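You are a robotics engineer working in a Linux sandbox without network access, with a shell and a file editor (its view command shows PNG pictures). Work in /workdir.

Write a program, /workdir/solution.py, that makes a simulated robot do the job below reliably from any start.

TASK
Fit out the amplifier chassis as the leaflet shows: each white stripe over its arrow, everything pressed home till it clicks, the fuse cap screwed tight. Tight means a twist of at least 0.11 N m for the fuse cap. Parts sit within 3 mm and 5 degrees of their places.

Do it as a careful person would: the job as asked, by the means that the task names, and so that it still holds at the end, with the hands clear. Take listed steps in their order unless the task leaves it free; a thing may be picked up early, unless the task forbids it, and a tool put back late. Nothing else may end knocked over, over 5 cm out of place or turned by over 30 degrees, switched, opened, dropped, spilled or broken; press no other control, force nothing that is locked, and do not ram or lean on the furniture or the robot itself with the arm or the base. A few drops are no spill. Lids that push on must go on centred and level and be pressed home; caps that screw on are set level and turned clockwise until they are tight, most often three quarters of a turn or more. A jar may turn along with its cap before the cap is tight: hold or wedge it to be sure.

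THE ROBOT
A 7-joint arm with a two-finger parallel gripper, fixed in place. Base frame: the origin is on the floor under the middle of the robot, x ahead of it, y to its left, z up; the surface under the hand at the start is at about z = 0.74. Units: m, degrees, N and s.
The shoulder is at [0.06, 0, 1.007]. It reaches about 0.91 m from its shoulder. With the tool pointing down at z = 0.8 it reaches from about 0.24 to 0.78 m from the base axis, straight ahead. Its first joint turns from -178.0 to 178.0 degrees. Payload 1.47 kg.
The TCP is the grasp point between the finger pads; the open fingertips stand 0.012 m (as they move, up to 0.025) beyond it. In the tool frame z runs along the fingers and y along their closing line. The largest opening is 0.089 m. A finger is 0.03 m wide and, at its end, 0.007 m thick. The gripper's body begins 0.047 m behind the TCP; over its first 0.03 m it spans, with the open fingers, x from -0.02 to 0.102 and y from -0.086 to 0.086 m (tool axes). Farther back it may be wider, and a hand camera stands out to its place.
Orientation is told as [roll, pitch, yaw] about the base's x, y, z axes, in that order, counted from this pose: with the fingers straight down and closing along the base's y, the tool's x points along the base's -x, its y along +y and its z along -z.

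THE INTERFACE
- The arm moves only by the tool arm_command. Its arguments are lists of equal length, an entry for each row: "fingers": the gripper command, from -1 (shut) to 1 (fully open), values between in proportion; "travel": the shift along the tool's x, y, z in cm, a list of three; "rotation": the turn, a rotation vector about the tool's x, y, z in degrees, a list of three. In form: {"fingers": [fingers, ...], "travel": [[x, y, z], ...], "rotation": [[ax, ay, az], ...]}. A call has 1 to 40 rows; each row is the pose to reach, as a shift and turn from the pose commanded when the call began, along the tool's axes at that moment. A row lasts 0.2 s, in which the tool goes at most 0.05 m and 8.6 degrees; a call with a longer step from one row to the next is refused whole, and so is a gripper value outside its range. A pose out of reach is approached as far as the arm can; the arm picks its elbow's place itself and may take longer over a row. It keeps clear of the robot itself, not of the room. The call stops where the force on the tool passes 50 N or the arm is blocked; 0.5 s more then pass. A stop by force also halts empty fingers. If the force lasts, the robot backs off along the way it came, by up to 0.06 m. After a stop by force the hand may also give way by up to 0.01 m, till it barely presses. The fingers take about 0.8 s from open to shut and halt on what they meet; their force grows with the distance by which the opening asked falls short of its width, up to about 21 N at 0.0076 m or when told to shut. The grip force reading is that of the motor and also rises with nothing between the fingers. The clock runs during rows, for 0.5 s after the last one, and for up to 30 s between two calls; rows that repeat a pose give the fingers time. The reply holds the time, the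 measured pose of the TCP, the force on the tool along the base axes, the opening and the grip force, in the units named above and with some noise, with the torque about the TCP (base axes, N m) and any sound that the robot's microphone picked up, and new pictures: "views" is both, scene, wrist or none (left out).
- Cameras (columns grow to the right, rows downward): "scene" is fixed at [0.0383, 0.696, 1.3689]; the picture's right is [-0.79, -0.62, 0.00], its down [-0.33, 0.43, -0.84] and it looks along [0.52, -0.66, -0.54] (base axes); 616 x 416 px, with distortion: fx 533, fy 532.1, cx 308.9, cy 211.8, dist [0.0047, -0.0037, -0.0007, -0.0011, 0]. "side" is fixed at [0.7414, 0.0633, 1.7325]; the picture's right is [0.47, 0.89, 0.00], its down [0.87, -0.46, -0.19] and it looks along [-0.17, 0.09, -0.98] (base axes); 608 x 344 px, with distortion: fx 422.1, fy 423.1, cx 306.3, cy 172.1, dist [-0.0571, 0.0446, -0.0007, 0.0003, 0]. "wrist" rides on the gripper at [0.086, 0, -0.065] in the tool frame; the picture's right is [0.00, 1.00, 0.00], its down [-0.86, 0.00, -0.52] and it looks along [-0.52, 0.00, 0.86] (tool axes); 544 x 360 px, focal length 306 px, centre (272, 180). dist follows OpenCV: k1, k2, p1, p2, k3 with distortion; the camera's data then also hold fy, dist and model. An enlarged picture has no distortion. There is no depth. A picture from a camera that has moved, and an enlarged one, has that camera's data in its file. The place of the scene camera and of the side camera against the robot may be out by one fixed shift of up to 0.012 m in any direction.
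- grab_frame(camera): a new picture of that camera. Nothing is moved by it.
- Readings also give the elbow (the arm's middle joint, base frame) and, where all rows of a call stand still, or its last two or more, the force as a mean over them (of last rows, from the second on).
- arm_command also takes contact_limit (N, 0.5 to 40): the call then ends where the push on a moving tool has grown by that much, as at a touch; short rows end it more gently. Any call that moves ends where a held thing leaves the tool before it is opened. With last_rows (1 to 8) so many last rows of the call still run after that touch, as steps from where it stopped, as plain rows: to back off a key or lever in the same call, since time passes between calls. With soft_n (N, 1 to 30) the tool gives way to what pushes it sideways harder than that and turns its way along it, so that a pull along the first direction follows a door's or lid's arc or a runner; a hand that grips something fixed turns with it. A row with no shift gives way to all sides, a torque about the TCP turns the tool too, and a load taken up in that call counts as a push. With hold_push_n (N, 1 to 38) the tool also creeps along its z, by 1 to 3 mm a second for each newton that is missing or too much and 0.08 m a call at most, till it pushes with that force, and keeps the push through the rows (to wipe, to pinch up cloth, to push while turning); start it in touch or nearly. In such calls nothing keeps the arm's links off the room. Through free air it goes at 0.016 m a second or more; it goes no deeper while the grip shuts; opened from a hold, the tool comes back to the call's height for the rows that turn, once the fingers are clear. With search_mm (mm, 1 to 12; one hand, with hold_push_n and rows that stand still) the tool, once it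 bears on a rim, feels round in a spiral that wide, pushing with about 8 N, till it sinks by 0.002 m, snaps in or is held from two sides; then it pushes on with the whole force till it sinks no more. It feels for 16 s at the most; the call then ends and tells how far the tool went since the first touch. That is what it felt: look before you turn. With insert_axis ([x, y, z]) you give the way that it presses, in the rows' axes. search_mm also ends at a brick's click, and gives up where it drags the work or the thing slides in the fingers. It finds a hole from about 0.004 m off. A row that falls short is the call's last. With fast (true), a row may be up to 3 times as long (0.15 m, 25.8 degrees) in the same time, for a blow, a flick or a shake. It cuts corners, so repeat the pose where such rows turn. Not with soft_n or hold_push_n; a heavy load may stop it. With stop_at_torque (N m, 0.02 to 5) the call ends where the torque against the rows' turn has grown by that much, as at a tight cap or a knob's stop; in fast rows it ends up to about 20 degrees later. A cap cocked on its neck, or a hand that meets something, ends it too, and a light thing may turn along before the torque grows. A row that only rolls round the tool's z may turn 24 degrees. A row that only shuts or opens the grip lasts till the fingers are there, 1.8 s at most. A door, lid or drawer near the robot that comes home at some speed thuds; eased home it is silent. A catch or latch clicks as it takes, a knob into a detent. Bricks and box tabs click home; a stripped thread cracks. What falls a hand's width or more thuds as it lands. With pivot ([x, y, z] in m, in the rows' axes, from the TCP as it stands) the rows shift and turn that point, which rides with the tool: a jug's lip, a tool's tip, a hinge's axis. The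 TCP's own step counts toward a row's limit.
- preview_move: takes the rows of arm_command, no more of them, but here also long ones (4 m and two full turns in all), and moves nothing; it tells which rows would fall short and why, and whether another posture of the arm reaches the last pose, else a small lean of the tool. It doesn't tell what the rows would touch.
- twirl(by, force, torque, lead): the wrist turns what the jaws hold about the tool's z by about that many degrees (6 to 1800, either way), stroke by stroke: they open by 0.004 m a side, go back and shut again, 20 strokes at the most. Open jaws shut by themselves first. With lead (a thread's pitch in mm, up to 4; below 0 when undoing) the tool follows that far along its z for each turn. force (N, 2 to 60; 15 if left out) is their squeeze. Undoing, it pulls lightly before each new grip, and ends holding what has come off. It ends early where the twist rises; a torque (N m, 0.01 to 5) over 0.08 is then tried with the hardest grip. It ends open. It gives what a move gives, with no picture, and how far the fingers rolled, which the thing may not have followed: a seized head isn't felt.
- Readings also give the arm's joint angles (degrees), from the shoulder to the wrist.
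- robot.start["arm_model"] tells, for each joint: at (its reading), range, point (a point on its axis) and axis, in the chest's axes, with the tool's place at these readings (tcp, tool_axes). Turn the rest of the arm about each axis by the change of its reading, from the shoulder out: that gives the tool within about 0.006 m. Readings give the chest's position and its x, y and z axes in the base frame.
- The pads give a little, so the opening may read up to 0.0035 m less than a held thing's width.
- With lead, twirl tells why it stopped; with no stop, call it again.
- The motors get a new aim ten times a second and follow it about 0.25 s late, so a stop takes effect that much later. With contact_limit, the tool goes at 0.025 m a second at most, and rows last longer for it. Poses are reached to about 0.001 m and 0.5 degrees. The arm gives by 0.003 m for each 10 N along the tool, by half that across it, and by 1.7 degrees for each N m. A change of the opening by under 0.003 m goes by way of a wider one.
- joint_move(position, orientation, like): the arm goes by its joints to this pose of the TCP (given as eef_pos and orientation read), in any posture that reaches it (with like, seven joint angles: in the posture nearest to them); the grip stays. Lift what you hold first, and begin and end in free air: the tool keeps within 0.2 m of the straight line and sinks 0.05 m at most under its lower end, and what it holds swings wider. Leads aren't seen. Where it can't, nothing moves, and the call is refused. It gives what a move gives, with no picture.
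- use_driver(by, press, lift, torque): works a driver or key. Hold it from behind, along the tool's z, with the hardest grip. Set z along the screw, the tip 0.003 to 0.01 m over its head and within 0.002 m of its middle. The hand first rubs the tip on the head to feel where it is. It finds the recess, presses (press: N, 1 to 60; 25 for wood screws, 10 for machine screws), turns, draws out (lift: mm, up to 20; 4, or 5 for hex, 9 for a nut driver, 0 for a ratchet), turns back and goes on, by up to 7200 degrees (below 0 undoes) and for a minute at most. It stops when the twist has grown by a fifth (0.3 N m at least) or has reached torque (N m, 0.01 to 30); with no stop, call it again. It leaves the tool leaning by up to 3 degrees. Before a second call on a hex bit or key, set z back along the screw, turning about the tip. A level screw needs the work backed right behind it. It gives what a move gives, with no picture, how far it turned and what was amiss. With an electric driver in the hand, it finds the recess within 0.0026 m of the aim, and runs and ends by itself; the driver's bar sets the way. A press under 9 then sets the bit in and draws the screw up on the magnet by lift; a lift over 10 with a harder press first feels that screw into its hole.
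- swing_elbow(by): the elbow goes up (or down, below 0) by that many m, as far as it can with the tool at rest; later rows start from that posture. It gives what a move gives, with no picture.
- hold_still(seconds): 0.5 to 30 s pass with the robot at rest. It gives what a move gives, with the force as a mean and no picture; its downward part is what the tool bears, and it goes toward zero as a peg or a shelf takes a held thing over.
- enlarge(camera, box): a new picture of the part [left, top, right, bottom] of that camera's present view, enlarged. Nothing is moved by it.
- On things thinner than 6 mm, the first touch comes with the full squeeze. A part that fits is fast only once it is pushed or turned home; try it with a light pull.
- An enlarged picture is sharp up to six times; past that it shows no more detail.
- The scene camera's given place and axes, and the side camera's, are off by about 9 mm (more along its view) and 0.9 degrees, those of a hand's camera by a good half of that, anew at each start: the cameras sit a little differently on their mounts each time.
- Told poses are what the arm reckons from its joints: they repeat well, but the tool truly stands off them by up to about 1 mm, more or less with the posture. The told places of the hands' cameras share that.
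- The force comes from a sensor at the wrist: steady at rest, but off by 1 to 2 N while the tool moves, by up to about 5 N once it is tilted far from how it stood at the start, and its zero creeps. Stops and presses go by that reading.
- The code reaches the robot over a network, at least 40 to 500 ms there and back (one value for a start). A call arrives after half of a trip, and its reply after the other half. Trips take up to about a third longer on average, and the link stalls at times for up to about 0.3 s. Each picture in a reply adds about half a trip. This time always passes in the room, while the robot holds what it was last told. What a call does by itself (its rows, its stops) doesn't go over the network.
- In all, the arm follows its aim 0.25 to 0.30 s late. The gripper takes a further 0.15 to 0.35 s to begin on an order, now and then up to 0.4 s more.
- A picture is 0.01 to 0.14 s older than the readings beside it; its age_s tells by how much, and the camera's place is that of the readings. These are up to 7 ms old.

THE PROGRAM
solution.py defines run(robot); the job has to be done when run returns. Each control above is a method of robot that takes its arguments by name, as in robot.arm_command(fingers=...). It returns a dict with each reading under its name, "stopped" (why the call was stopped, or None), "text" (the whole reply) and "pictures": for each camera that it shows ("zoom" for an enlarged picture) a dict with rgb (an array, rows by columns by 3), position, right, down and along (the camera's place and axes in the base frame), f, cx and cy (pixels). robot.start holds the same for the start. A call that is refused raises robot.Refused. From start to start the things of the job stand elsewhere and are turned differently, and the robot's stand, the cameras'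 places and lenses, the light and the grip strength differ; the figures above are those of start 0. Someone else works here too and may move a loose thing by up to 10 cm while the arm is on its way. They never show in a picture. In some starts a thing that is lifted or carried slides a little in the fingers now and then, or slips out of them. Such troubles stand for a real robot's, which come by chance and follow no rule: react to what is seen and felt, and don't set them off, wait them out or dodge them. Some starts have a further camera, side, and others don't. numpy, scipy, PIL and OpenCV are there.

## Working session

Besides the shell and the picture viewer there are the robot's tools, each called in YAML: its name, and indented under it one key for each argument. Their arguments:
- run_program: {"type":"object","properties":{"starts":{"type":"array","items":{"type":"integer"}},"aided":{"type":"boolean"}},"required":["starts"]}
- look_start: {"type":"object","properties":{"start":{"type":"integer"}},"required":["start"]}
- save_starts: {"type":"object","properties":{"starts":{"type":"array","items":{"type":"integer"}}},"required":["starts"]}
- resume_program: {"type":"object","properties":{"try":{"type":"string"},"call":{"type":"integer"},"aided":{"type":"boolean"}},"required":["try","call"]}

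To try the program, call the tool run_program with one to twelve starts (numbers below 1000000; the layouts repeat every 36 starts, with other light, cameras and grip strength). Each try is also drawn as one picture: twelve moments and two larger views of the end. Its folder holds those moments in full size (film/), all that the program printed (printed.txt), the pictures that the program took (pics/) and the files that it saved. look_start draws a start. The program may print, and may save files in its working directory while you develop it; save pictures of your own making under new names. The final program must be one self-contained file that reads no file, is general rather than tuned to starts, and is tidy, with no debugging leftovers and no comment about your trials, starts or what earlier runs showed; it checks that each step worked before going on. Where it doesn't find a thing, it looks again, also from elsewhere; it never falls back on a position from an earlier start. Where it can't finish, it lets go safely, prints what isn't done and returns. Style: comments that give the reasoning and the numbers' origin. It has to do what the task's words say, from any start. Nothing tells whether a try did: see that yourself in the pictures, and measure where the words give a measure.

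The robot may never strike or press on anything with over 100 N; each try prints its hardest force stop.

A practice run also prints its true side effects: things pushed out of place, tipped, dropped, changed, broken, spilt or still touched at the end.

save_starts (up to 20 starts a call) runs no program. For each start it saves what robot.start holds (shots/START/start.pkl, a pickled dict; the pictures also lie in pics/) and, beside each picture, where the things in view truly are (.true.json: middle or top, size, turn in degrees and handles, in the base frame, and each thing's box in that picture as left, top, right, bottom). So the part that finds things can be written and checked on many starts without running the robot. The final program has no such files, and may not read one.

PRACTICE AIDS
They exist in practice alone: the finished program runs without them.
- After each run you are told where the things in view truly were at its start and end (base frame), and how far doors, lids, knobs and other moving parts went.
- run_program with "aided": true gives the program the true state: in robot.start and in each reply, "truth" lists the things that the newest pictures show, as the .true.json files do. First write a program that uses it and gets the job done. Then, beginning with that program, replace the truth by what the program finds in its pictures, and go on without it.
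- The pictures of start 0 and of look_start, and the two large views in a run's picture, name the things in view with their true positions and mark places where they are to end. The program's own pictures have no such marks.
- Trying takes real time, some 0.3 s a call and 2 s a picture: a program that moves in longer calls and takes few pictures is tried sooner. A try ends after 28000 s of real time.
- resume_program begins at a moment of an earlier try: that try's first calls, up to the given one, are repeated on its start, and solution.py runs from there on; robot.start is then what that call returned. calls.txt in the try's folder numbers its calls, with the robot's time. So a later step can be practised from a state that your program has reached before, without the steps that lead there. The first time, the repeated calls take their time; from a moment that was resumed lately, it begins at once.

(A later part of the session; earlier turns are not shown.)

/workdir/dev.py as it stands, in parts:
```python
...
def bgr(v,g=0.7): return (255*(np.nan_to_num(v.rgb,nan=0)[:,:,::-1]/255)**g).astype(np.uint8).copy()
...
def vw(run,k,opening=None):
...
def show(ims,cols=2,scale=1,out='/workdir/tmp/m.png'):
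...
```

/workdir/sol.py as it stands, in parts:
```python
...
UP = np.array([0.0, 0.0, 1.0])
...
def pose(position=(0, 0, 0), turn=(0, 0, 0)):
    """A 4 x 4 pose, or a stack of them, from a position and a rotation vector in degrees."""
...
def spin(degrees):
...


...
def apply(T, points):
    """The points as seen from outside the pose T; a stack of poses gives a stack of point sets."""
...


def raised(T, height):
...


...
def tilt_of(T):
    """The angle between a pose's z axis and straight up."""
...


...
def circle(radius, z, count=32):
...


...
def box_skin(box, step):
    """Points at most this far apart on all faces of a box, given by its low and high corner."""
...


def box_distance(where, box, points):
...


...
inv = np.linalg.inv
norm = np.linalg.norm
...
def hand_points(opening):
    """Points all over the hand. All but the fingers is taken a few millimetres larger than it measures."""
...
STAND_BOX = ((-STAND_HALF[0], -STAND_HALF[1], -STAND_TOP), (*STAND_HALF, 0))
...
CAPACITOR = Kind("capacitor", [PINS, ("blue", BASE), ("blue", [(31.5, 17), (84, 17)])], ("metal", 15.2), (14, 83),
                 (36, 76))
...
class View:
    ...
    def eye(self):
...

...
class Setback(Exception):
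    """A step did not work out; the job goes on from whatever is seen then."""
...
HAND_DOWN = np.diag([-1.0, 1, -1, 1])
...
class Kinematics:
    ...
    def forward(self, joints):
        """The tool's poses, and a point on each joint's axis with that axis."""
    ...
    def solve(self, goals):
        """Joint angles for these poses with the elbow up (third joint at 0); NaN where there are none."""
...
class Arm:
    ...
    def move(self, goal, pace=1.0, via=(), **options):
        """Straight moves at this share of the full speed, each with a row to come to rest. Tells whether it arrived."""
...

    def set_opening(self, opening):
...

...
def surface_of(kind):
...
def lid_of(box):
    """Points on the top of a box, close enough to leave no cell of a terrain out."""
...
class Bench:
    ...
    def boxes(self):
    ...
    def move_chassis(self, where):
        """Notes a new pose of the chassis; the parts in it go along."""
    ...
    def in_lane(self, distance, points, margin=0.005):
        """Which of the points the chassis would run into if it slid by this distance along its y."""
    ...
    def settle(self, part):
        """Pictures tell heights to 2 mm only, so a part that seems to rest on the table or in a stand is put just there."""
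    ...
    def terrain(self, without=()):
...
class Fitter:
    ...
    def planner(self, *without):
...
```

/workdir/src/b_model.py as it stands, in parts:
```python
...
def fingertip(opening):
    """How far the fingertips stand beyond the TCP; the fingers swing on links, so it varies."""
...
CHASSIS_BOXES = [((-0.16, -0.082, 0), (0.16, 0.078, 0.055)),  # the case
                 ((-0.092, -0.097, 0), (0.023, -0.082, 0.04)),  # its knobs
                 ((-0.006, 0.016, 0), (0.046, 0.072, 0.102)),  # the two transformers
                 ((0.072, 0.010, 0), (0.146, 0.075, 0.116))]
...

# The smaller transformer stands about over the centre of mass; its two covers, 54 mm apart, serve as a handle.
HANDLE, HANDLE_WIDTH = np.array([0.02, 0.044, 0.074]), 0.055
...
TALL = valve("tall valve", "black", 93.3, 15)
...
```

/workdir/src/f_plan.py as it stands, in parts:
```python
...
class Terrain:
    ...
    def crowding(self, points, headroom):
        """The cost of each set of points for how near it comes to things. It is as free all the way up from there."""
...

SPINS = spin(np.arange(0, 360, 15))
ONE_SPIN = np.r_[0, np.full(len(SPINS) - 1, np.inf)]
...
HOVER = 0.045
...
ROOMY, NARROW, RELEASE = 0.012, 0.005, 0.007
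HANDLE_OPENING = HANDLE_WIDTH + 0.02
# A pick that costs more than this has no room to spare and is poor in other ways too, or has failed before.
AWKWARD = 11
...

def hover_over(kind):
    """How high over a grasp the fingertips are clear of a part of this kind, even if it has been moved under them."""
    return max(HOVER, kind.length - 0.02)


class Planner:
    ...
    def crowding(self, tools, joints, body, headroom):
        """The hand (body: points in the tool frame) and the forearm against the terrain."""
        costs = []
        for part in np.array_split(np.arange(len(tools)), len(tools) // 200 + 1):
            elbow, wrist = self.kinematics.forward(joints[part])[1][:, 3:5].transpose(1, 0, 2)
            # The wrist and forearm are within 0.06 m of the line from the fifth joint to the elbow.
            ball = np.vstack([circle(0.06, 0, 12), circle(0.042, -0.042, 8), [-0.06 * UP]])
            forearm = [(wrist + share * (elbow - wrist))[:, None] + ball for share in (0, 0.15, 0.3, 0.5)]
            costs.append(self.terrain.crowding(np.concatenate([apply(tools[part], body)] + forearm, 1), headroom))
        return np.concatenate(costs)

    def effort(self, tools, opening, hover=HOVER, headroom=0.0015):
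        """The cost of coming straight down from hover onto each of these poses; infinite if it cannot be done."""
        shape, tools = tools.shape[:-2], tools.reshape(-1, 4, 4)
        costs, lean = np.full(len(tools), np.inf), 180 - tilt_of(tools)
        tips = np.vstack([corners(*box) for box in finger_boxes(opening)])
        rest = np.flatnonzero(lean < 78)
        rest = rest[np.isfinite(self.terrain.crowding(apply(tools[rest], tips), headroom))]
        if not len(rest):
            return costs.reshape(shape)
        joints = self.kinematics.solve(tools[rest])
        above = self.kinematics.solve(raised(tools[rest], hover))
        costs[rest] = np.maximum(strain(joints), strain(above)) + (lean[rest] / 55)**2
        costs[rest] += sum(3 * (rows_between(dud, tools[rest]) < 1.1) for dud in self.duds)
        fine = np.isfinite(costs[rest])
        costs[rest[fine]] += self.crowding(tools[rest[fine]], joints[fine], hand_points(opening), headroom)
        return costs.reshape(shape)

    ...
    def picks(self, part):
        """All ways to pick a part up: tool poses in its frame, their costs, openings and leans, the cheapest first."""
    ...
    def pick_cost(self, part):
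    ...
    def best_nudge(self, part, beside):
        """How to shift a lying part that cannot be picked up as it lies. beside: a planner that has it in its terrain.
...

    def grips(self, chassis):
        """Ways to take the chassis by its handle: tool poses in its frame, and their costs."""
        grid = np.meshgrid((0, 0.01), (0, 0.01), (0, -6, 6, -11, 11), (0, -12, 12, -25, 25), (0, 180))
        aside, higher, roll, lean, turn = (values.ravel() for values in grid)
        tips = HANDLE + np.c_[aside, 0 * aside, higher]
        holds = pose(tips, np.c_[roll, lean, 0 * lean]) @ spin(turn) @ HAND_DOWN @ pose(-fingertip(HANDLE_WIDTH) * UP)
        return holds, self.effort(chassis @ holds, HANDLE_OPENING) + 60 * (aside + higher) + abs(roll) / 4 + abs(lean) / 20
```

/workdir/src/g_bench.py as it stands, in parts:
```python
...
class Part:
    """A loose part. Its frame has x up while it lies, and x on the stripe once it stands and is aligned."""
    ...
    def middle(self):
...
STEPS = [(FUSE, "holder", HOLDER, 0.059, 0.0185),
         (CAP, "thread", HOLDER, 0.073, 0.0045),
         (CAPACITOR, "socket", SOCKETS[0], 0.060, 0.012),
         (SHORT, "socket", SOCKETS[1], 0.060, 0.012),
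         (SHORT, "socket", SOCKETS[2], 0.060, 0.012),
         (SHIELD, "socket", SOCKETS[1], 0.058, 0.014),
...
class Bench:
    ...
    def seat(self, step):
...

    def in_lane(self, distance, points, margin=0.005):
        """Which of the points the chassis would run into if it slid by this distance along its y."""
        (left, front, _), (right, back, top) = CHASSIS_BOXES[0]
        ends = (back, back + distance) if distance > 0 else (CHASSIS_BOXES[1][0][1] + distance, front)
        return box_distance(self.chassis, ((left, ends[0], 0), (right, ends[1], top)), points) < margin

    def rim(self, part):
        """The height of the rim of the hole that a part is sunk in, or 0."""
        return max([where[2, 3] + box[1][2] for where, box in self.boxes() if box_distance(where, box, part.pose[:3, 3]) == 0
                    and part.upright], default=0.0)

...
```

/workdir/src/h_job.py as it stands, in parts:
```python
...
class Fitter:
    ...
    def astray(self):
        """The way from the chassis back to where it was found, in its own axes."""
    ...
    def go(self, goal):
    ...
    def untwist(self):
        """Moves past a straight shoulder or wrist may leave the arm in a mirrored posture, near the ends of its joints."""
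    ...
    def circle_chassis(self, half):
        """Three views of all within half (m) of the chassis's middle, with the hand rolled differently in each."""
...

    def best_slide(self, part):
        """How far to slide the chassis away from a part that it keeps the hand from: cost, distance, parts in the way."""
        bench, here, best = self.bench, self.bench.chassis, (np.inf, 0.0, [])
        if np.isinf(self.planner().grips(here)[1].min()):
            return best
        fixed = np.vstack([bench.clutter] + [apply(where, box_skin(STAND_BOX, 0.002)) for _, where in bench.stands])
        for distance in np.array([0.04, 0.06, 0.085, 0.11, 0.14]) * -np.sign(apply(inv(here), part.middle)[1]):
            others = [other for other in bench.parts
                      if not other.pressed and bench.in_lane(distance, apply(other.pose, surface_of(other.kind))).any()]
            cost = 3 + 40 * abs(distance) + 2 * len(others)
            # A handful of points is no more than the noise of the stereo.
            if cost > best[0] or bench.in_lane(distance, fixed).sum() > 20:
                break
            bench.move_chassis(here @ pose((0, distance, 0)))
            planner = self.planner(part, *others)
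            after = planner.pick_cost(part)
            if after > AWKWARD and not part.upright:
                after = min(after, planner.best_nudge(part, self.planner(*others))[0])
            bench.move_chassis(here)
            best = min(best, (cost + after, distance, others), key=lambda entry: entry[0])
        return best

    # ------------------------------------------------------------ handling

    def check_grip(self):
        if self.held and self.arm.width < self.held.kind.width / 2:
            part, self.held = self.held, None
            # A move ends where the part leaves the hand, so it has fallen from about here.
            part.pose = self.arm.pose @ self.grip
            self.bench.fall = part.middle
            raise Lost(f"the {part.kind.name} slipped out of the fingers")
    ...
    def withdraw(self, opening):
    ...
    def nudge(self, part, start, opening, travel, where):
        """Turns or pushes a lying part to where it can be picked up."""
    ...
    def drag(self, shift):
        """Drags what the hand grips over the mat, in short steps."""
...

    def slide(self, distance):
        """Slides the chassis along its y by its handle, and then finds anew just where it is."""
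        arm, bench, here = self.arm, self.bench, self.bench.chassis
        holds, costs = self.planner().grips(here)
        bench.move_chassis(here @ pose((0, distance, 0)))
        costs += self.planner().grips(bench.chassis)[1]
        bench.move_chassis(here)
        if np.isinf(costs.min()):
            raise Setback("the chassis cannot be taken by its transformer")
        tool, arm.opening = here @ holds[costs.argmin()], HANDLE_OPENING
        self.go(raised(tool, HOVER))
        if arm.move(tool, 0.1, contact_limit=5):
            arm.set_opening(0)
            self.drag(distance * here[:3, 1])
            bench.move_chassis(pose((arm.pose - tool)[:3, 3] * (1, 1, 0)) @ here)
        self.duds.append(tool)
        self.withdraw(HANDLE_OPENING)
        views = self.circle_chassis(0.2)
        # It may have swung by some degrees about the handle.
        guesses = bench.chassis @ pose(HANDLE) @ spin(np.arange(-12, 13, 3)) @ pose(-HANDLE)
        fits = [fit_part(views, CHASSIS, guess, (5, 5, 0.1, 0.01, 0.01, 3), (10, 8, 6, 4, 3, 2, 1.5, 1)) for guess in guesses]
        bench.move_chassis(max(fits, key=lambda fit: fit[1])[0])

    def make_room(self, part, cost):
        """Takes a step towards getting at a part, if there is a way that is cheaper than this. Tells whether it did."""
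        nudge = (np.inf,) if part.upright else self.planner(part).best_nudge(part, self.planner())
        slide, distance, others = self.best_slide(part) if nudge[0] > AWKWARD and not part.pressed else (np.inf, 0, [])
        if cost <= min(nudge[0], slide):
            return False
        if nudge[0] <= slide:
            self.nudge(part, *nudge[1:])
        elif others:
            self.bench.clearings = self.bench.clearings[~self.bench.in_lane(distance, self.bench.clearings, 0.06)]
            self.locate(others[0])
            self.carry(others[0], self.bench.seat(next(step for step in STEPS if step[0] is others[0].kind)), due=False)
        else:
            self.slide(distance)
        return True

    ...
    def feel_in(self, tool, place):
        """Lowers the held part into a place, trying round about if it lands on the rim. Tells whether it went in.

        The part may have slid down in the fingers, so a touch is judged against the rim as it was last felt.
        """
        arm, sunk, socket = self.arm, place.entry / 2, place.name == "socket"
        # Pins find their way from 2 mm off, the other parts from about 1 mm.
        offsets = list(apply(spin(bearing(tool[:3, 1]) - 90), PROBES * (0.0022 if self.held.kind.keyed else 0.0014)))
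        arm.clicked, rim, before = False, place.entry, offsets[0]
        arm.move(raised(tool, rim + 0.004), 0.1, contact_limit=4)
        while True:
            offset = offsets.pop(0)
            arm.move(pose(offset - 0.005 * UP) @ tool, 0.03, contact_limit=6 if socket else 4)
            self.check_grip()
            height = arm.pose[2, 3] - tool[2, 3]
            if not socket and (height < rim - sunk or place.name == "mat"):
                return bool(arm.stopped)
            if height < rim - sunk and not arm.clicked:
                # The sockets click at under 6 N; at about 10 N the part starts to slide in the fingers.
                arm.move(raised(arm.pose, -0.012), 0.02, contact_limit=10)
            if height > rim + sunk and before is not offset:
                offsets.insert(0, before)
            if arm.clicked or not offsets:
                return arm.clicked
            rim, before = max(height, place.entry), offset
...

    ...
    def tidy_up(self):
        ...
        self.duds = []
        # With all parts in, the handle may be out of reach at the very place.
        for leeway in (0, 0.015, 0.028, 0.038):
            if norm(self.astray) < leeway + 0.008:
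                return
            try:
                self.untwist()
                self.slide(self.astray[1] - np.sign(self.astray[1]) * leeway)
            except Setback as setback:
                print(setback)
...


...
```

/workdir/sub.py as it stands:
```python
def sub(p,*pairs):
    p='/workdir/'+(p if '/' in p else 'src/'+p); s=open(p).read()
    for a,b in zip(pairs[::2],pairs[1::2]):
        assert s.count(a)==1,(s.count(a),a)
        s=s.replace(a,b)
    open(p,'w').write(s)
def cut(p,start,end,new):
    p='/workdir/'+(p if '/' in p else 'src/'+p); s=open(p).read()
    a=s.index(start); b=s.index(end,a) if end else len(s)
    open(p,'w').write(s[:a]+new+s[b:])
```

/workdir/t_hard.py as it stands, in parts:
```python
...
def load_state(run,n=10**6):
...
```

View /workdir/runs/032_start781/film.png

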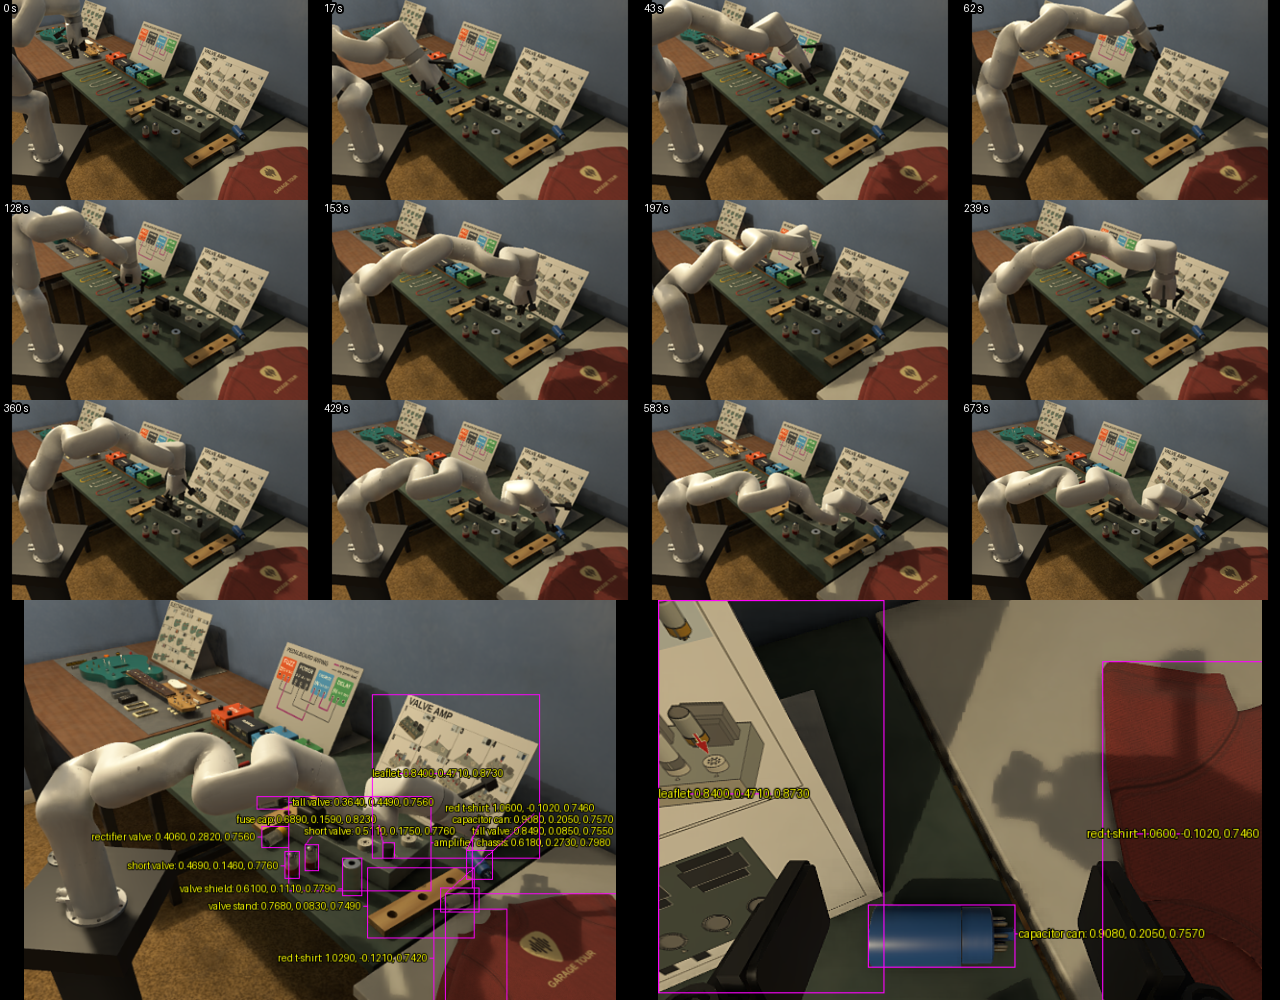

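```bash
cd /workdir && ./px <<'E'
from sub import *
cut('f_plan.py','''        costs = []
        for part in np.array_split''','''    def effort(''','''        costs = []
        for some in np.array_split(np.arange(len(tools)), len(tools) // 200 + 1):
            _, points, axes = self.kinematics.forward(joints[some])
            # The forearm runs back from the wrist along the fifth joint's axis; the sixth joint's motor lies across it.
            spine = [points[:, 4] - back * axes[:, 4] for back in np.arange(0, 0.25, 0.04)]
            spine += [points[:, 4] + aside * axes[:, 5] for aside in (-0.04, 0.04)] + [(points[:, 4] + points[:, 6]) / 2]
            forearm = [centre[:, None] + UNDERSIDE for centre in spine]
            costs.append(self.terrain.crowding(np.concatenate([apply(tools[some], body)] + forearm, 1), headroom))
        return np.concatenate(costs)

''')
sub('f_plan.py','''SPINS = spin(''','''# The lower half of a ball a little thicker than the forearm (0.038 m), in points too close for a part to fit between.
UNDERSIDE = np.vstack([circle(0.045 * np.sin(slope), -0.045 * np.cos(slope), count)
                       for slope, count in ((0, 1), (0.4, 6), (0.85, 12), (1.4, 14))])
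SPINS = spin(''')
E
./px <<'E'
from t_hard import *
for run,n,kind in (('032_start781',123,CAPACITOR),('024_start745',130,CAPACITOR)):
    f=load_state(run,n); b=f.bench; p=[q for q in b.parts if q.kind is kind][0]; print(p.middle,[q.kind.name for q in b.parts if q.pressed],len(hand_points(.05)))
    here=b.chassis
    fixed = np.vstack([b.clutter] + [apply(w, box_skin(STAND_BOX, 0.002)) for _, w in b.stands])
    for d in (-.06,-.04,0,.04,.06,.085,.11,.14):
        others = [o for o in b.parts if not o.pressed and b.in_lane(d, apply(o.pose, surface_of(o.kind))).any()]; nf=b.in_lane(d,fixed).sum()
        b.move_chassis(here@pose((0,d,0))); pk=f.planner(p,*others).picks(p); b.move_chassis(here)
        print(d,nf,[o.kind.name for o in others],pk[1][:3],pk[3][:3])
    for d in (.04,.06,.085,.11):
        b.move_chassis(here@pose((d,0,0))); pk=f.planner(p).picks(p); b.move_chassis(here); print('x',d,pk[1][:3],pk[3][:3])
E
```

```text
[0.9032 0.2048 0.7553] ['fuse cap', 'fuse'] 1020
-0.06 438 [] [] []
-0.04 0 [] [] []
0 0 [] [] []
0.04 0 [] [] []
0.06 0 ['rectifier'] [] []
0.085 0 ['rectifier', 'short valve', 'shield'] [] []
0.11 0 ['rectifier', 'short valve', 'shield'] [] []
0.14 0 ['rectifier', 'short valve', 'short valve', 'shield'] [9.0975 9.2778] [50. 50.]
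x 0.04 [5.9778 6.208  7.6846] [50. 52. 52.]
x 0.06 [5.9778 6.208  7.6846] [50. 52. 52.]
x 0.085 [5.9778 6.208  7.6846] [50. 52. 52.]
x 0.11 [5.9778 6.208  7.6846] [50. 52. 52.]
[0.9039 0.2023 0.7571] ['fuse cap', 'fuse'] 1020
-0.06 408 [] [14.4277] [48.]
-0.04 0 [] [14.4277] [48.]
0 0 [] [10.9277] [48.]
0.04 0 [] [] []
0.06 0 ['shield', 'rectifier'] [] []
0.085 0 ['short valve', 'shield', 'rectifier'] [] []
0.11 0 ['short valve', 'shield', 'rectifier'] [8.9277] [48.]
0.14 0 ['short valve', 'shield', 'rectifier', 'short valve'] [8.0277 8.1805 9.2576] [48. 50. 50.]
x 0.04 [5.9576 6.1878 7.4532] [50. 52. 52.]
x 0.06 [5.9576 6.1878 7.4532] [50. 52. 52.]
x 0.085 [5.9576 6.1878 7.4532] [50. 52. 52.]
x 0.11 [5.9576 6.1878 7.4532] [50. 52. 52.]
```

```bash
cd /workdir && ./px <<'E'
from sub import *
cut('f_plan.py','''    def grips(self, chassis):''',None,'''    def grips(self, chassis, shift):
        """Ways to take the chassis by its handle, with the fingers shutting along a shift: tool poses in its frame, and costs."""
        grid = np.meshgrid((0, 0.01), (0, 0.01), (0, -6, 6, -11, 11), (0, -12, 12, -25, 25), (0, 180))
        aside, higher, roll, lean, turn = (values.ravel() for values in grid)
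        tips = pose(HANDLE, 90 * UP * bool(shift[0])) @ pose(np.c_[aside, 0 * aside, higher], np.c_[roll, lean, 0 * lean])
        holds = tips @ spin(turn) @ HAND_DOWN @ pose(-fingertip(HANDLE_WIDTH) * UP)
        return holds, self.effort(chassis @ holds, handle_opening(shift)) + 60 * (aside + higher) + abs(roll) / 4 + abs(lean) / 20
''')
sub('f_plan.py','''HANDLE_OPENING = HANDLE_WIDTH + 0.02
''','','''def hover_over(kind):''','''def handle_opening(shift):
    """Along the chassis, one finger has only the gap between the transformers to go into."""
    return HANDLE_WIDTH + (0.008 if shift[0] else 0.02)


def hover_over(kind):''')
cut('g_bench.py','''    def in_lane(''','''    def rim(''','''    def in_lane(self, shift, points, margin=0.005):
        """Which of the points the chassis would run into if it slid by this shift along one of its axes."""
        low, high = np.min(CHASSIS_BOXES[:2], (0, 1)), np.max(CHASSIS_BOXES[:2], (0, 1))
        lane = np.where(shift > 0, high, low + shift), np.where(shift < 0, low, high + shift)
        return box_distance(self.chassis, lane, points) < margin

''')
cut('h_job.py','''    def best_slide(''','''    # ------------------------------------------------------------ handling''','''    def best_slide(self, part):
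        """How to slide the chassis away from a part that it keeps the hand from: cost, shift, parts in the way."""
        bench, here, best = self.bench, self.bench.chassis, (np.inf, None, [])
        fixed = np.vstack([bench.clutter] + [apply(where, box_skin(STAND_BOX, 0.002)) for _, where in bench.stands])
        away = -np.sign(apply(inv(here), part.middle))
        # Fitted parts may bar the way back along x, so it goes no farther that way than it may stay.
        shifts = [(0, 0.04, 0), (0, 0.06, 0), (0, 0.085, 0), (0, 0.11, 0), (0, 0.14, 0)]
        for shift in away * (shifts + [(0.035, 0, 0)] * int(abs(self.astray[0]) < 0.008)):
            others = [other for other in bench.parts
                      if not other.pressed and bench.in_lane(shift, apply(other.pose, surface_of(other.kind))).any()]
            cost = 3 + 40 * norm(shift) + 2 * len(others) + 3 * bool(shift[0])
            # A handful of points is no more than the noise of the stereo.
            if cost > best[0] or bench.in_lane(shift, fixed).sum() > 20 or np.isinf(self.planner().grips(here, shift)[1].min()):
                continue
            bench.move_chassis(here @ pose(shift))
            planner = self.planner(part, *others)
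            after = planner.pick_cost(part)
            if after > AWKWARD and not part.upright:
                after = min(after, planner.best_nudge(part, self.planner(*others))[0])
            bench.move_chassis(here)
            best = min(best, (cost + after, shift, others), key=lambda entry: entry[0])
        return best

''')
cut('h_job.py','''    def slide(self''','''        views = self.circle_chassis(0.2)''','''    def slide(self, shift):
        """Slides the chassis along one of its axes by its handle, and then finds anew just where it is."""
        arm, bench, here = self.arm, self.bench, self.bench.chassis
        holds, costs = self.planner().grips(here, shift)
        bench.move_chassis(here @ pose(shift))
        costs += self.planner().grips(bench.chassis, shift)[1]
        bench.move_chassis(here)
        if np.isinf(costs.min()):
            raise Setback("the chassis cannot be taken by its transformer")
        tool, arm.opening = here @ holds[costs.argmin()], handle_opening(shift)
        self.go(raised(tool, HOVER))
        if arm.move(tool, 0.1, contact_limit=5):
            arm.set_opening(0)
            self.drag(here[:3, :3] @ shift)
            bench.move_chassis(pose((arm.pose - tool)[:3, 3] * (1, 1, 0)) @ here)
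        self.duds.append(tool)
        self.withdraw(handle_opening(shift))
''')
sub('h_job.py','''        slide, distance, others = self.best_slide(part) if nudge[0] > AWKWARD and not part.pressed else (np.inf, 0, [])''',
'''        slide, shift, others = self.best_slide(part) if nudge[0] > AWKWARD and not part.pressed else (np.inf, None, [])''',
'''self.bench.in_lane(distance, self.bench.clearings''','''self.bench.in_lane(shift, self.bench.clearings''',
'''            self.slide(distance)''','''            self.slide(shift)''',
'''        for leeway in (0, 0.015, 0.028, 0.038):
            if norm(self.astray) < leeway + 0.008:
                return
            try:
                self.untwist()
                self.slide(self.astray[1] - np.sign(self.astray[1]) * leeway)
            except Setback as setback:''','''        for axis, leeway in itertools.product(np.eye(3)[[1, 0]], (0, 0.015, 0.028)):
            try:
                if abs(self.astray @ axis) > leeway + 0.012:
                    self.untwist()
                    self.slide(axis * (self.astray - np.sign(self.astray) * leeway))
            except Setback as setback:''',
'''        arm, sunk, socket = self.arm, place.entry / 2, place.name == "socket"
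''','''        arm, socket = self.arm, place.name == "socket"
        # A fuse that sits askew in the fingers jams half way down its bore, and slides home when it is let go.
        sunk = 0.005 if place.name == "holder" else place.entry / 2
''')
sub('b_model.py','''# The smaller transformer stands about over the centre of mass; its two covers, 54 mm apart, serve as a handle.''','''# The smaller transformer, 52 by 54 mm, stands about over the centre of mass and serves as a handle.''')
E
sed -i 's/f.bench.clearings=.*//; s/b.clearings=st\[.clearings.\]; return f/b.clearings=st["clearings"]; f.origin=state(run)["chassis"]; return f/' t_hard.py
./px <<'E'
from t_hard import *
for run,n,kind,xy in (('032_start781',123,CAPACITOR,(.9,.2)),('024_start745',130,CAPACITOR,(.9,.2)),('032_start773',286,TALL,(.508,.46)),('032_start785',124,CAPACITOR,(.34,-.7)),('032_start774',236,TALL,(.808,.205)),('022_start751',10**6,TALL,(.8,.39))):
    f=load_state(run,n); b=f.bench; p=min([q for q in b.parts if q.kind is kind],key=lambda q:norm(q.middle[:2]-xy)); t0=time.time()
    pl=f.planner(p); r=f.best_slide(p); print(run,'pick %.1f nudge %.1f slide %.1f'%(pl.pick_cost(p),pl.best_nudge(p,f.planner())[0],r[0]),r[1],[o.kind.name for o in r[2]],'%.0fs'%(time.time()-t0))
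    X=np.array([.035,0,0]); g0=f.planner().grips(b.chassis,X)[1].min()
    b.parts=[Part(s[0],b.seat(s).pose) for s in STEPS]; print('   xgrip',g0,f.planner().grips(b.chassis,X)[1].min())
E
```

```text
032_start781 pick inf nudge inf slide 25.7 [ 0.    0.14 -0.  ] ['rectifier', 'short valve', 'short valve', 'shield'] 14s
   xgrip 4.1000000000000005 5.556611570247934
024_start745 pick 10.9 nudge inf slide 22.3 [ 0.    0.11 -0.  ] ['short valve', 'shield', 'rectifier'] 12s
   xgrip 4.1000000000000005 5.556611570247934
032_start773 pick inf nudge inf slide 8.9 [-0.   -0.06 -0.  ] ['rectifier'] 4s
   xgrip 5.347603305785124 5.5566115702479335
032_start785 pick inf nudge inf slide 13.3 [-0.   -0.06 -0.  ] ['rectifier', 'tall valve'] 5s
   xgrip 3.5 5.6119008264462815
032_start774 pick inf nudge inf slide 15.5 [-0.   -0.06 -0.  ] [] 13s
   xgrip 5.056302525947933 5.6119008264462815
022_start751 pick inf nudge inf slide inf None [] 2s
   xgrip inf inf
```

```bash
cd /workdir && grep -h "== step\|best_slide\|slid" runs/024_start751/log.txt | cut -c1-120; ./px <<'E'
from t_hard import *
for run,n,kind,xy in (('032_start781',123,CAPACITOR,(.9,.2)),('024_start745',130,CAPACITOR,(.9,.2)),('022_start751',10**6,TALL,(.8,.39)),('024_start751',300,TALL,(.8,.39))):
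    f=load_state(run,n); b=f.bench; p=min([q for q in b.parts if q.kind is kind],key=lambda q:norm(q.middle[:2]-xy)); here=b.chassis
    fixed = np.vstack([b.clutter] + [apply(w, box_skin(STAND_BOX, 0.002)) for _, w in b.stands]); print(run,apply(inv(here),p.middle),[q.kind.name for q in b.parts if q.pressed])
    for d in np.array([(.025,0,0),(.035,0,0),(.045,0,0)] if kind is CAPACITOR else [(0,-.04,0),(0,-.06,0),(0,-.085,0),(0,-.11,0)]):
        others = [o for o in b.parts if not o.pressed and b.in_lane(d, apply(o.pose, surface_of(o.kind))).any()]; nf=b.in_lane(d,fixed).sum(); g=f.planner().grips(here,d)[1].min()
        b.move_chassis(here@pose(d)); pk=f.planner(p,*others).picks(p); b.move_chassis(here)
        print('  ',d,nf,g,[o.kind.name for o in others],pk[1][:3],pk[3][:3],apply(inv(here),fixed[b.in_lane(d,fixed)])[::200])
E
```

```text
  65  108 p30 [173 61] == step fuse
  86  180 p36 [236 65] == step fuse cap
 119  327 p43 [391 70] == step capacitor
 182  472 p56 [526 84] == step short valve
 207  534 p63 [582 94] == step short valve
 231  590 p70 [637 101] == step shield
 257  659 p77 [708 108] == step tall valve
 261  669 p79 best_slide 16.6 -0.085 ['rectifier', 'tall valve']
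 330  816 p111 best_slide 16.6 -0.085 ['rectifier', 'tall valve']
 352  879 p117 best_slide 14.6 -0.085 ['tall valve']
 374  940 p123 best_slide 12.6 -0.085 []
 386  984 p126 slid -0.085 [ -3.7 -77.1   0. ] yaw -0.2 err [0.2 0.3] -0.2
 510 1256 p170 [1294 247] == step tall valve
 531 1307 p176 [1347 255] == step rectifier
 564 1386 p185 slid 0.07714719719443597 [ -3.8 -77.2   0.1] yaw -0.2 err [0.2 0.2] -0.2
 577 1420 p188 slid 0.06222237767805085 [ -3.9 -77.3   0.2] yaw -0.2 err [0.1 0.1] -0.2
 590 1453 p191 slid 0.04933222856118705 [ -3.7 -77.2   0.2] yaw -0.2 err [0.3 0.1] -0.2
 603 1486 p194 slid 0.03925296756996192 [ -3.7 -77.4   0.3] yaw -0.2 err [0.3 0. ] -0.2
032_start781 [-0.2622 -0.0884  0.0153] ['fuse cap', 'fuse']
   [0.025 0.    0.   ] 114 4.1000000000000005 [] [5.9778 6.608  7.6846] [50. 52. 52.] [[ 0.1876 -0.0996 -0.0001]]
   [0.035 0.    0.   ] 841 4.1000000000000005 [] [5.9778 6.208  7.6846] [50. 52. 52.] [[ 0.1873 -0.1016 -0.0001]
 [ 0.1934 -0.0844 -0.0001]
 [ 0.1978 -0.0649 -0.0001]
 [ 0.1989 -0.041  -0.0001]
 [ 0.1991 -0.009   0.0053]]
   [0.045 0.    0.   ] 1969 4.1000000000000005 [] [5.9778 6.208  7.6846] [50. 52. 52.] [[ 0.1873 -0.1016 -0.0001]
 [ 0.206  -0.092   0.0179]
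 [ 0.1906 -0.076   0.0161]
 [ 0.1923 -0.0622  0.0035]
 [ 0.1941 -0.0484  0.0161]
 [ 0.1961 -0.0327  0.0053]
 [ 0.2019 -0.0174 -0.0001]
 [ 0.2099 -0.0004  0.0179]
 [ 0.2089  0.0217 -0.0001]
 [ 0.2064  0.0481  0.0179]]
024_start745 [-0.2623 -0.0883  0.0171] ['fuse cap', 'fuse']
   [0.025 0.    0.   ] 66 4.1000000000000005 [] [5.9576 6.5878 7.6532] [50. 52. 52.] [[ 0.1886 -0.0998 -0.0001]]
   [0.035 0.    0.   ] 728 4.1000000000000005 [] [5.9576 6.1878 7.4532] [50. 52. 52.] [[ 0.1883 -0.1018 -0.0001]
 [ 0.1909 -0.0821  0.0071]
 [ 0.1938 -0.0605  0.0089]
 [ 0.199  -0.0351  0.0179]]
   [0.045 0.    0.   ] 1772 4.1000000000000005 [] [5.9576 6.1878 7.4532] [50. 52. 52.] [[ 0.1883 -0.1018 -0.0001]
 [ 0.1901 -0.088   0.0125]
 [ 0.2089 -0.0785 -0.0001]
 [ 0.1938 -0.0605  0.0017]
 [ 0.2032 -0.0477  0.0179]
 [ 0.1979 -0.029   0.0017]
 [ 0.2002 -0.0112  0.0107]
 [ 0.2086  0.0077  0.0179]
 [ 0.2062  0.034   0.0161]]
022_start751 [0.0416 0.1233 0.0138] ['capacitor', 'shield', 'short valve', 'tall valve', 'short valve', 'fuse cap', 'fuse']
   [ 0.   -0.04  0.  ] 0 inf [] [] [] []
   [ 0.   -0.06  0.  ] 0 inf [] [] [] []
   [ 0.    -0.085  0.   ] 0 inf ['rectifier'] [] [] []
   [ 0.   -0.11  0.  ] 0 inf ['rectifier'] [] [] []
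024_start751 [0.0414 0.1238 0.0141] ['capacitor', 'shield', 'short valve', 'short valve', 'fuse cap', 'fuse']
   [ 0.   -0.04  0.  ] 0 4.3506358429538246 ['tall valve'] [] [] []
   [ 0.   -0.06  0.  ] 0 4.3506358429538246 ['tall valve'] [] [] []
   [ 0.    -0.085  0.   ] 0 4.3506358429538246 ['rectifier', 'tall valve'] [] [] []
   [ 0.   -0.11  0.  ] 0 4.3506358429538246 ['rectifier', 'tall valve'] [] [] []
```

```bash
cd /workdir && ./px <<'E'
from sub import *
sub('h_job.py','''        shifts = [(0, 0.04, 0), (0, 0.06, 0), (0, 0.085, 0), (0, 0.11, 0), (0, 0.14, 0)]
        for shift in away * (shifts + [(0.035, 0, 0)] * int(abs(self.astray[0]) < 0.008)):''',
'''        shifts = [(x, 0, 0) for x in (0.02, 0.035) if abs(self.astray[0]) + x < 0.043]
        for shift in away * (shifts + [(0, y, 0) for y in (0.04, 0.06, 0.085, 0.11, 0.14)]):''')
E
sed -n '/386  984/,/510 1256/p' runs/024_start751/log.txt | grep "plan\|nudge\|!!" | cut -c1-130;  ./px <<'E'
from t_hard import *
for run,n,kind,xy in (('032_start781',123,CAPACITOR,(.9,.2)),('024_start745',130,CAPACITOR,(.9,.2)),('024_start751',300,TALL,(.8,.39))):
    f=load_state(run,n); b=f.bench; p=min([q for q in b.parts if q.kind is kind],key=lambda q:norm(q.middle[:2]-xy)); t0=time.time()
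    pl=f.planner(p); r=f.best_slide(p); print(run,'pick %.1f nudge %.1f slide %.1f'%(pl.pick_cost(p),pl.best_nudge(p,f.planner())[0],r[0]),r[1],[o.kind.name for o in r[2]],'%.0fs'%(time.time()-t0))
E
```

```text
 390  997 p128 plan 18.0 pick 6.4 lean 110 mat [291. 389. 756.]
 396 1010 p129 !! pick the tall valve slipped out of the fingers
 455 1121 p158 plan 19.2 pick 7.3 lean -130 mat [311. 397. 756.]
 474 1167 p162 plan 5.6 pick 1.3 lean 55 hole [414. 440. 744.]
 492 1210 p166 plan 0.5 pick 0.5 lean 0 socket [597. 254. 800.]
032_start781 pick inf nudge inf slide 13.2 [ 0.02  0.   -0.  ] [] 13s
024_start745 pick 10.9 nudge inf slide 13.2 [ 0.02  0.   -0.  ] [] 15s
024_start751 pick inf nudge inf slide 19.1 [-0.   -0.14 -0.  ] ['rectifier', 'tall valve'] 21s
```

```bash
cd /workdir && sed -n '/386  984/,/510 1256/p' runs/024_start751/log.txt | grep "approach" | cut -c1-200;  ./px <<'E'
from t_hard import *
f=load_state('024_start751',300); b=f.bench; b.move_chassis(b.chassis@pose((-.0037,-.0771,0))); K=f.arm.kinematics
p=min([q for q in b.parts if q.kind is TALL],key=lambda q:norm(q.middle[:2]-(.8,.39)))
pts=np.vstack([apply(w,lid_of(x)) for w,x in b.boxes()]+[apply(q.pose,surface_of(q.kind)) for q in b.parts if q.pressed]); tree=KDTree(pts)
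for l in open('runs/024_start751/log.txt'):
    if 'approach share' in l and 386<int(l[:4])<460:
        q=np.array([[float(x) for x in l.split('[')[-1].strip(']\n').split()]]); T,P,A=K.forward(q)
        for qq in (q,K.solve(T)):
            T,P,A=K.forward(qq); sp=[P[0,4]-bk*A[0,4] for bk in np.arange(0,.25,.04)]+[P[0,4]+a*A[0,5] for a in (-.04,.04)]+[(P[0,4]+P[0,6])/2]
            d,i=tree.query(sp); print(qq.round(),(d*1e3).round(),apply(inv(b.chassis),pts[i[d.argmin()]]),P[0,4])
E
```

```text
 394 1006 p129 approach share 0.64 [-0.2 -0.2  0. ] err[-0.8  1.  -0. ] tilt 90.0/91 dir -0.1 open 12 miss [0.4 0.2 0.2] [ 37.3  79.6 -20.7  32.   10.3  44.3  69.8]
 460 1137 p159 approach share 0.61 [-1.2  0.4 -0. ] err[-1.   1.1  0. ] tilt 89.9/91 dir -0.5 open 12 miss [-0.4 -0.2  0.5] [ 40.1  74.3 -12.4  44.8 -35.   36.2 -77.3]
 479 1181 p163 approach share 0.76 [-0.6  0.5 -0. ] err[-0.9  0.5  0.9] tilt 90.3/91 dir -0.7 open 12 miss [-0.4 -0.3 -0.3] [ 70.1  34.4   9.  105.7 -38.1  67.  -34.3]
 496 1225 p167 approach share 0.64 [-1.1  0.7 -0. ] err[-1.   1.4  0.1] tilt 0.0/0 open 12 miss [ 0.4 -0.3  0.4] [ 31.4  31.2  22.6 104.6 -16.1  47.3 -77.7]
[[ 37.  80. -21.  32.  10.  44.  70.]] [ 81.  99. 120. 135. 155. 181. 212.  93.  75.  62.] [-0.0495  0.0549  0.1445] [0.6073 0.3422 0.9651]
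[[ 31.  78.   0.  32. -15.  45.  77.]] [ 83. 102. 126. 143. 164. 191. 221.  99.  74.  63.] [-0.0484  0.0542  0.1445] [0.6123 0.3342 0.9671]
```

```bash
cd /workdir && ./px <<'E'
from t_hard import *
for run,n,kind,xy in (('024_start751',300,TALL,(.8,.39)),('032_start774',236,TALL,(.808,.205))):
    f=load_state(run,n); b=f.bench; p=min([q for q in b.parts if q.kind is kind],key=lambda q:norm(q.middle[:2]-xy)); t0=time.time(); b.settle(p); print(p.middle,tilt_of(p.pose))
    here=b.chassis
    for d in (-.06,-.085,-.11):
        b.move_chassis(here@pose((0,d,0))); pl=f.planner(p,*[q for q in b.parts if not q.pressed]); pk=pl.picks(p); print(d,pk[1][:3],pk[3][:3],end=' ')
        U=sol.UNDERSIDE; sol.UNDERSIDE=U[:1]*0;  pk=pl.picks(p); print(pk[1][:3],pk[3][:3]); sol.UNDERSIDE=U
        b.move_chassis(here)
E
```

```text
[0.7997 0.3925 0.7563] 89.43571109728008
-0.06 [ 9.7091  9.7158 10.0498] [-110  110 -110] [9.2106 9.2191 9.4458] [-130  130 -130]
-0.085 [6.2091 6.2158 6.5498] [-110  110 -110] [6.2091 6.2158 6.5498] [-110  110 -110]
-0.11 [6.2091 6.2158 6.5498] [-110  110 -110] [6.2091 6.2158 6.5498] [-110  110 -110]
[0.8101 0.2048 0.7559] 90.42517377583263
-0.06 [] [] [] []
-0.085 [] [] [] []
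-0.11 [14.3049] [-45] [14.3049] [-45]
```

```bash
cd /workdir && ./lg 785 124 135 "stripe" | cut -c1-200; ./lg 785 186 202 "stripe|swing" | cut -c1-200; ./lg 785 250 345 "stripe|drag" | cut -c1-170 | awk '!/probe/||n++<7'
```

```text
 124 331 p45 locate capacitor sc 0.84 0.43 err[-1.3 0.3 0.1] tilt 90.1/90 dir 0.2 [ 341. -695. 757.]
 124 331 p45 plan NONE 0
 124 331 p45 nudge inf
 124 331 p45 best_slide 13.3 -0.06 ['rectifier', 'tall valve']
 128 343 p47 locate rectifier sc 0.71 0.17 err[-0.4 0.7 0.4] tilt 89.3/91 dir -1.3 [ 258. -370. 756.]
 128 343 p47 plan 6.6 pick 1.2 lean 75 hole [ 128. -658. 744.]
 132 354 p48 approach share 0.75 [ 1.1 -0. 0. ] err[0.7 0.7 0.4] tilt 89.2/91 dir -1.3 open 12 miss [ 0.1 0.2 -0.2] [-38.4 17.6 -15.6 130.9 -11.8 39.7 -50.9]
 135 359 p48 !! pick the rectifier was not between the fingers
 194 435 p75 [745 111] stock [('rectif', 89), ('shield', 0), ('tall v', 89), ('short ', 0), ('short ', 0), ('tall v', 90), ('capaci', 90)] missing [] 2
 198 473 p77 locate capacitor sc 0.85 0.41 err[-1.2 0.2 0.2] tilt 90.2/90 dir 0.2 [ 341. -695. 757.]
 198 473 p77 plan NONE 0
 198 473 p77 nudge inf
 198 473 p77 best_slide 8.4 -0.06 ['tall valve']
 202 484 p79 locate tall valve sc 0.76 0.38 err[-0.5 1.3 -0.1] tilt 90.4/91 dir -0.5 [ 122. -513. 756.]
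 202 484 p79 plan 7.3 pick 2.6 lean 65 hole [ 518. -331. 745.]
 252 605 p88 locate capacitor sc 0.75 0.36 err[-0.9 0.2 0.3] tilt 90.3/90 dir 0.1 [ 341. -695. 757.]
 252 605 p88 plan 6.2 pick 1.3 lean 65 hole [ 459. -298. 745.]
 257 621 p89 approach share 0.59 [ 0.9 -0.4 -0. ] err[-0.1 -0.1 0.2] tilt 90.3/90 dir 0.1 open 12 miss [-0.6 -0.2 0.4] [ -61.1 56.5 -2.8 70.1 -26.7 39.8 -113. ]
 259 625 p89 picked w 34.4
 261 631 p90 held err[-0.5 -0.2 -0. ] tilt 0.1/0
 261 631 p90 sight [-0.3 -0.3 -0. ] 0.70
 263 635 p90 probe aim [0. 0.] at [ 0.2 -0.2 17.4] F [ 0.9 -0.5 -0.6] 
 264 639 p90 probe aim [0. 0.] at [0.6 0.6 0.1] F [ 0.7 -0.5 0.3] stop 
 264 639 p90 feel hole True probes 1.0
 275 664 p94 plan 0.6 pick 0.6 lean 0 socket [ 357. -484. 800.]
 280 680 p95 approach share 0.59 [ 1.1 -0.1 -0. ] err[ 1.3 0.8 -0.5] tilt 0.0/0 open 12 miss [-0.4 0. -0.1] [-41.7 17. 5.3 121.3 -2.1 41.4 -94.6]
 282 683 p95 picked w 34.4
 285 691 p96 sight [-0.3 0.5 0. ] 
 287 694 p96 probe aim [0. 0.] at [-0.3 0.2 15.6] F [ 0.3 -0.5 0.2] 
 288 697 p96 probe aim [0. 0.] at [-0.9 -0.9 10.6] F [-0.7 -2.6 0.4] stop 
 290 703 p96 probe aim [-1.6 -1.5] at [-0.8 -2.4 10.7] F [ 0.2 -0.8 0.8] stop 
 292 709 p96 probe aim [1.6 1.5] at [ 1.5 2.5 14. ] F [ 0.7 -0.3 1. ] stop 
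 333 837 p96 !! put the capacitor did not go into the socket
 333 837 p96 plan 3.3 pick 0.0 lean 0 hole [ 459. -298. 745.]
 335 841 p97 sight [-0.1 -0.2 -0. ] 0.78
```

```bash
cd /workdir && sed -n '130,136p' runs/032_start785/calls.txt | cut -c1-400; awk '$1>=264 && $1<=380' runs/032_start785/log.txt | grep -v probe | cut -c1-200; ./px <<'E'
from dev import *
run='032_start785'
show([bgr(vw(run,k)) for k in (48,91,92,93,94,95)],3,0.75)
E
```

```text
130 349.1 s enlarge
131 350.2 s arm_command
132 353.9 s arm_command
133 355.6 s arm_command
134 357.1 s arm_command
135 358.7 s arm_command
136 364.8 s arm_command
 271  655 p92    stripe 149.8 c0.10 facing 164
 271  655 p92    stripe -43.9 c0.10 facing -107
 273  661 p93    stripe -32.2 c0.46 facing 14
 275  664 p94    stripe -30.9 c0.62 facing -46
 275  664 p94 locate capacitor sc 0.53 0.46 ..0.53 err[ 0.2  0.8 -0.5] tilt 0.0/0 stripe -0.9 aligned [ 460. -297.  786.]
 275  664 p94 plan 0.6 pick 0.6 lean 0 socket [ 357. -484.  800.]
 280  680 p95 approach share 0.59 [ 1.1 -0.1 -0. ] err[ 1.3  0.8 -0.5] tilt 0.0/0 open 12 miss [-0.4  0.  -0.1] [-41.7  17.    5.3 121.3  -2.1  41.4 -94.6]
 282  683 p95 picked w 34.4
 285  691 p96 held err[-2.2 -1.1  0.3] tilt 0.2/0 stripe -7.5
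 285  691 p96 sight [-0.3  0.5  0. ] 
 333  837 p96 !! put the capacitor did not go into the socket
 333  837 p96 plan 3.3 pick 0.0 lean 0 hole [ 459. -298.  745.]
 335  841 p97 held err[ 0.1 -1.6  8.2] tilt 0.1/0 stripe -15.2
 335  841 p97 sight [-0.1 -0.2 -0. ] 0.78
 352  884 p100    stripe 14.8 c0.46 facing 12
 352  884 p100    stripe 36.3 c0.12 facing 103
 352  884 p100    stripe -76.8 c0.06 facing -138
 352  884 p100 locate capacitor sc 0.44 0.44 ..0.45 err[-0.6  0.3 -0.5] tilt 0.0/0 stripe -0.4 aligned [ 457. -298.  786.]
 352  884 p100 plan 0.3 pick 0.3 lean 0 socket [ 357. -484.  800.]
 357  899 p101 approach share 0.52 [ 0.1 -0.1 -0. ] err[-0.5  0.2 -0.5] tilt 0.0/0 open 12 miss [-0.5 -0.6 -0.4] [-26.1  18.7 -11.  122.    5.3  39.6   3.6]
 359  903 p101 picked w 33.3
 361  907 p102 held err[-0.8 -0.6 -0.3] tilt 0.2/0 stripe -0.9
 361  907 p102 sight [-0.4  0.5  0. ] 
 370  927 p104    stripe 0.8 c0.98 facing 15
 370  927 p104    stripe 117.6 c0.04 facing 105
 370  927 p104 locate capacitor sc 0.55 0.56 err[-0.2  1.4 -1. ] tilt 0.0/0 stripe 0.1 aligned [ 357. -484.  841.]
 370  927 p104 home True [ 0.5 -0.7 -1. ] turn 0.9
 370  927 p104 [1289 148] == step short valve
 374  941 p106    stripe -44.1 c0.98 facing -1
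 374  941 p106    stripe 170.1 c0.25 facing 104
 374  941 p106 locate short valve sc 0.68 0.68 err[-0.2  0.1 -0.4] tilt 0.0/0 stripe -0.1 aligned [ 506. -536.  776.]
 374  941 p106 plan 0.8 pick 0.8 lean 0 socket [ 351. -380.  800.]
 380  959 p107 approach share 0.70 [-0.8  0.3 -0. ] err[-1.   0.4 -0.4] tilt 0.0/0 open 12 miss [-0.7 -0.   0.3] [-37.4  60.3 -25.7  55.8  23.9  68.3  89.1]
```

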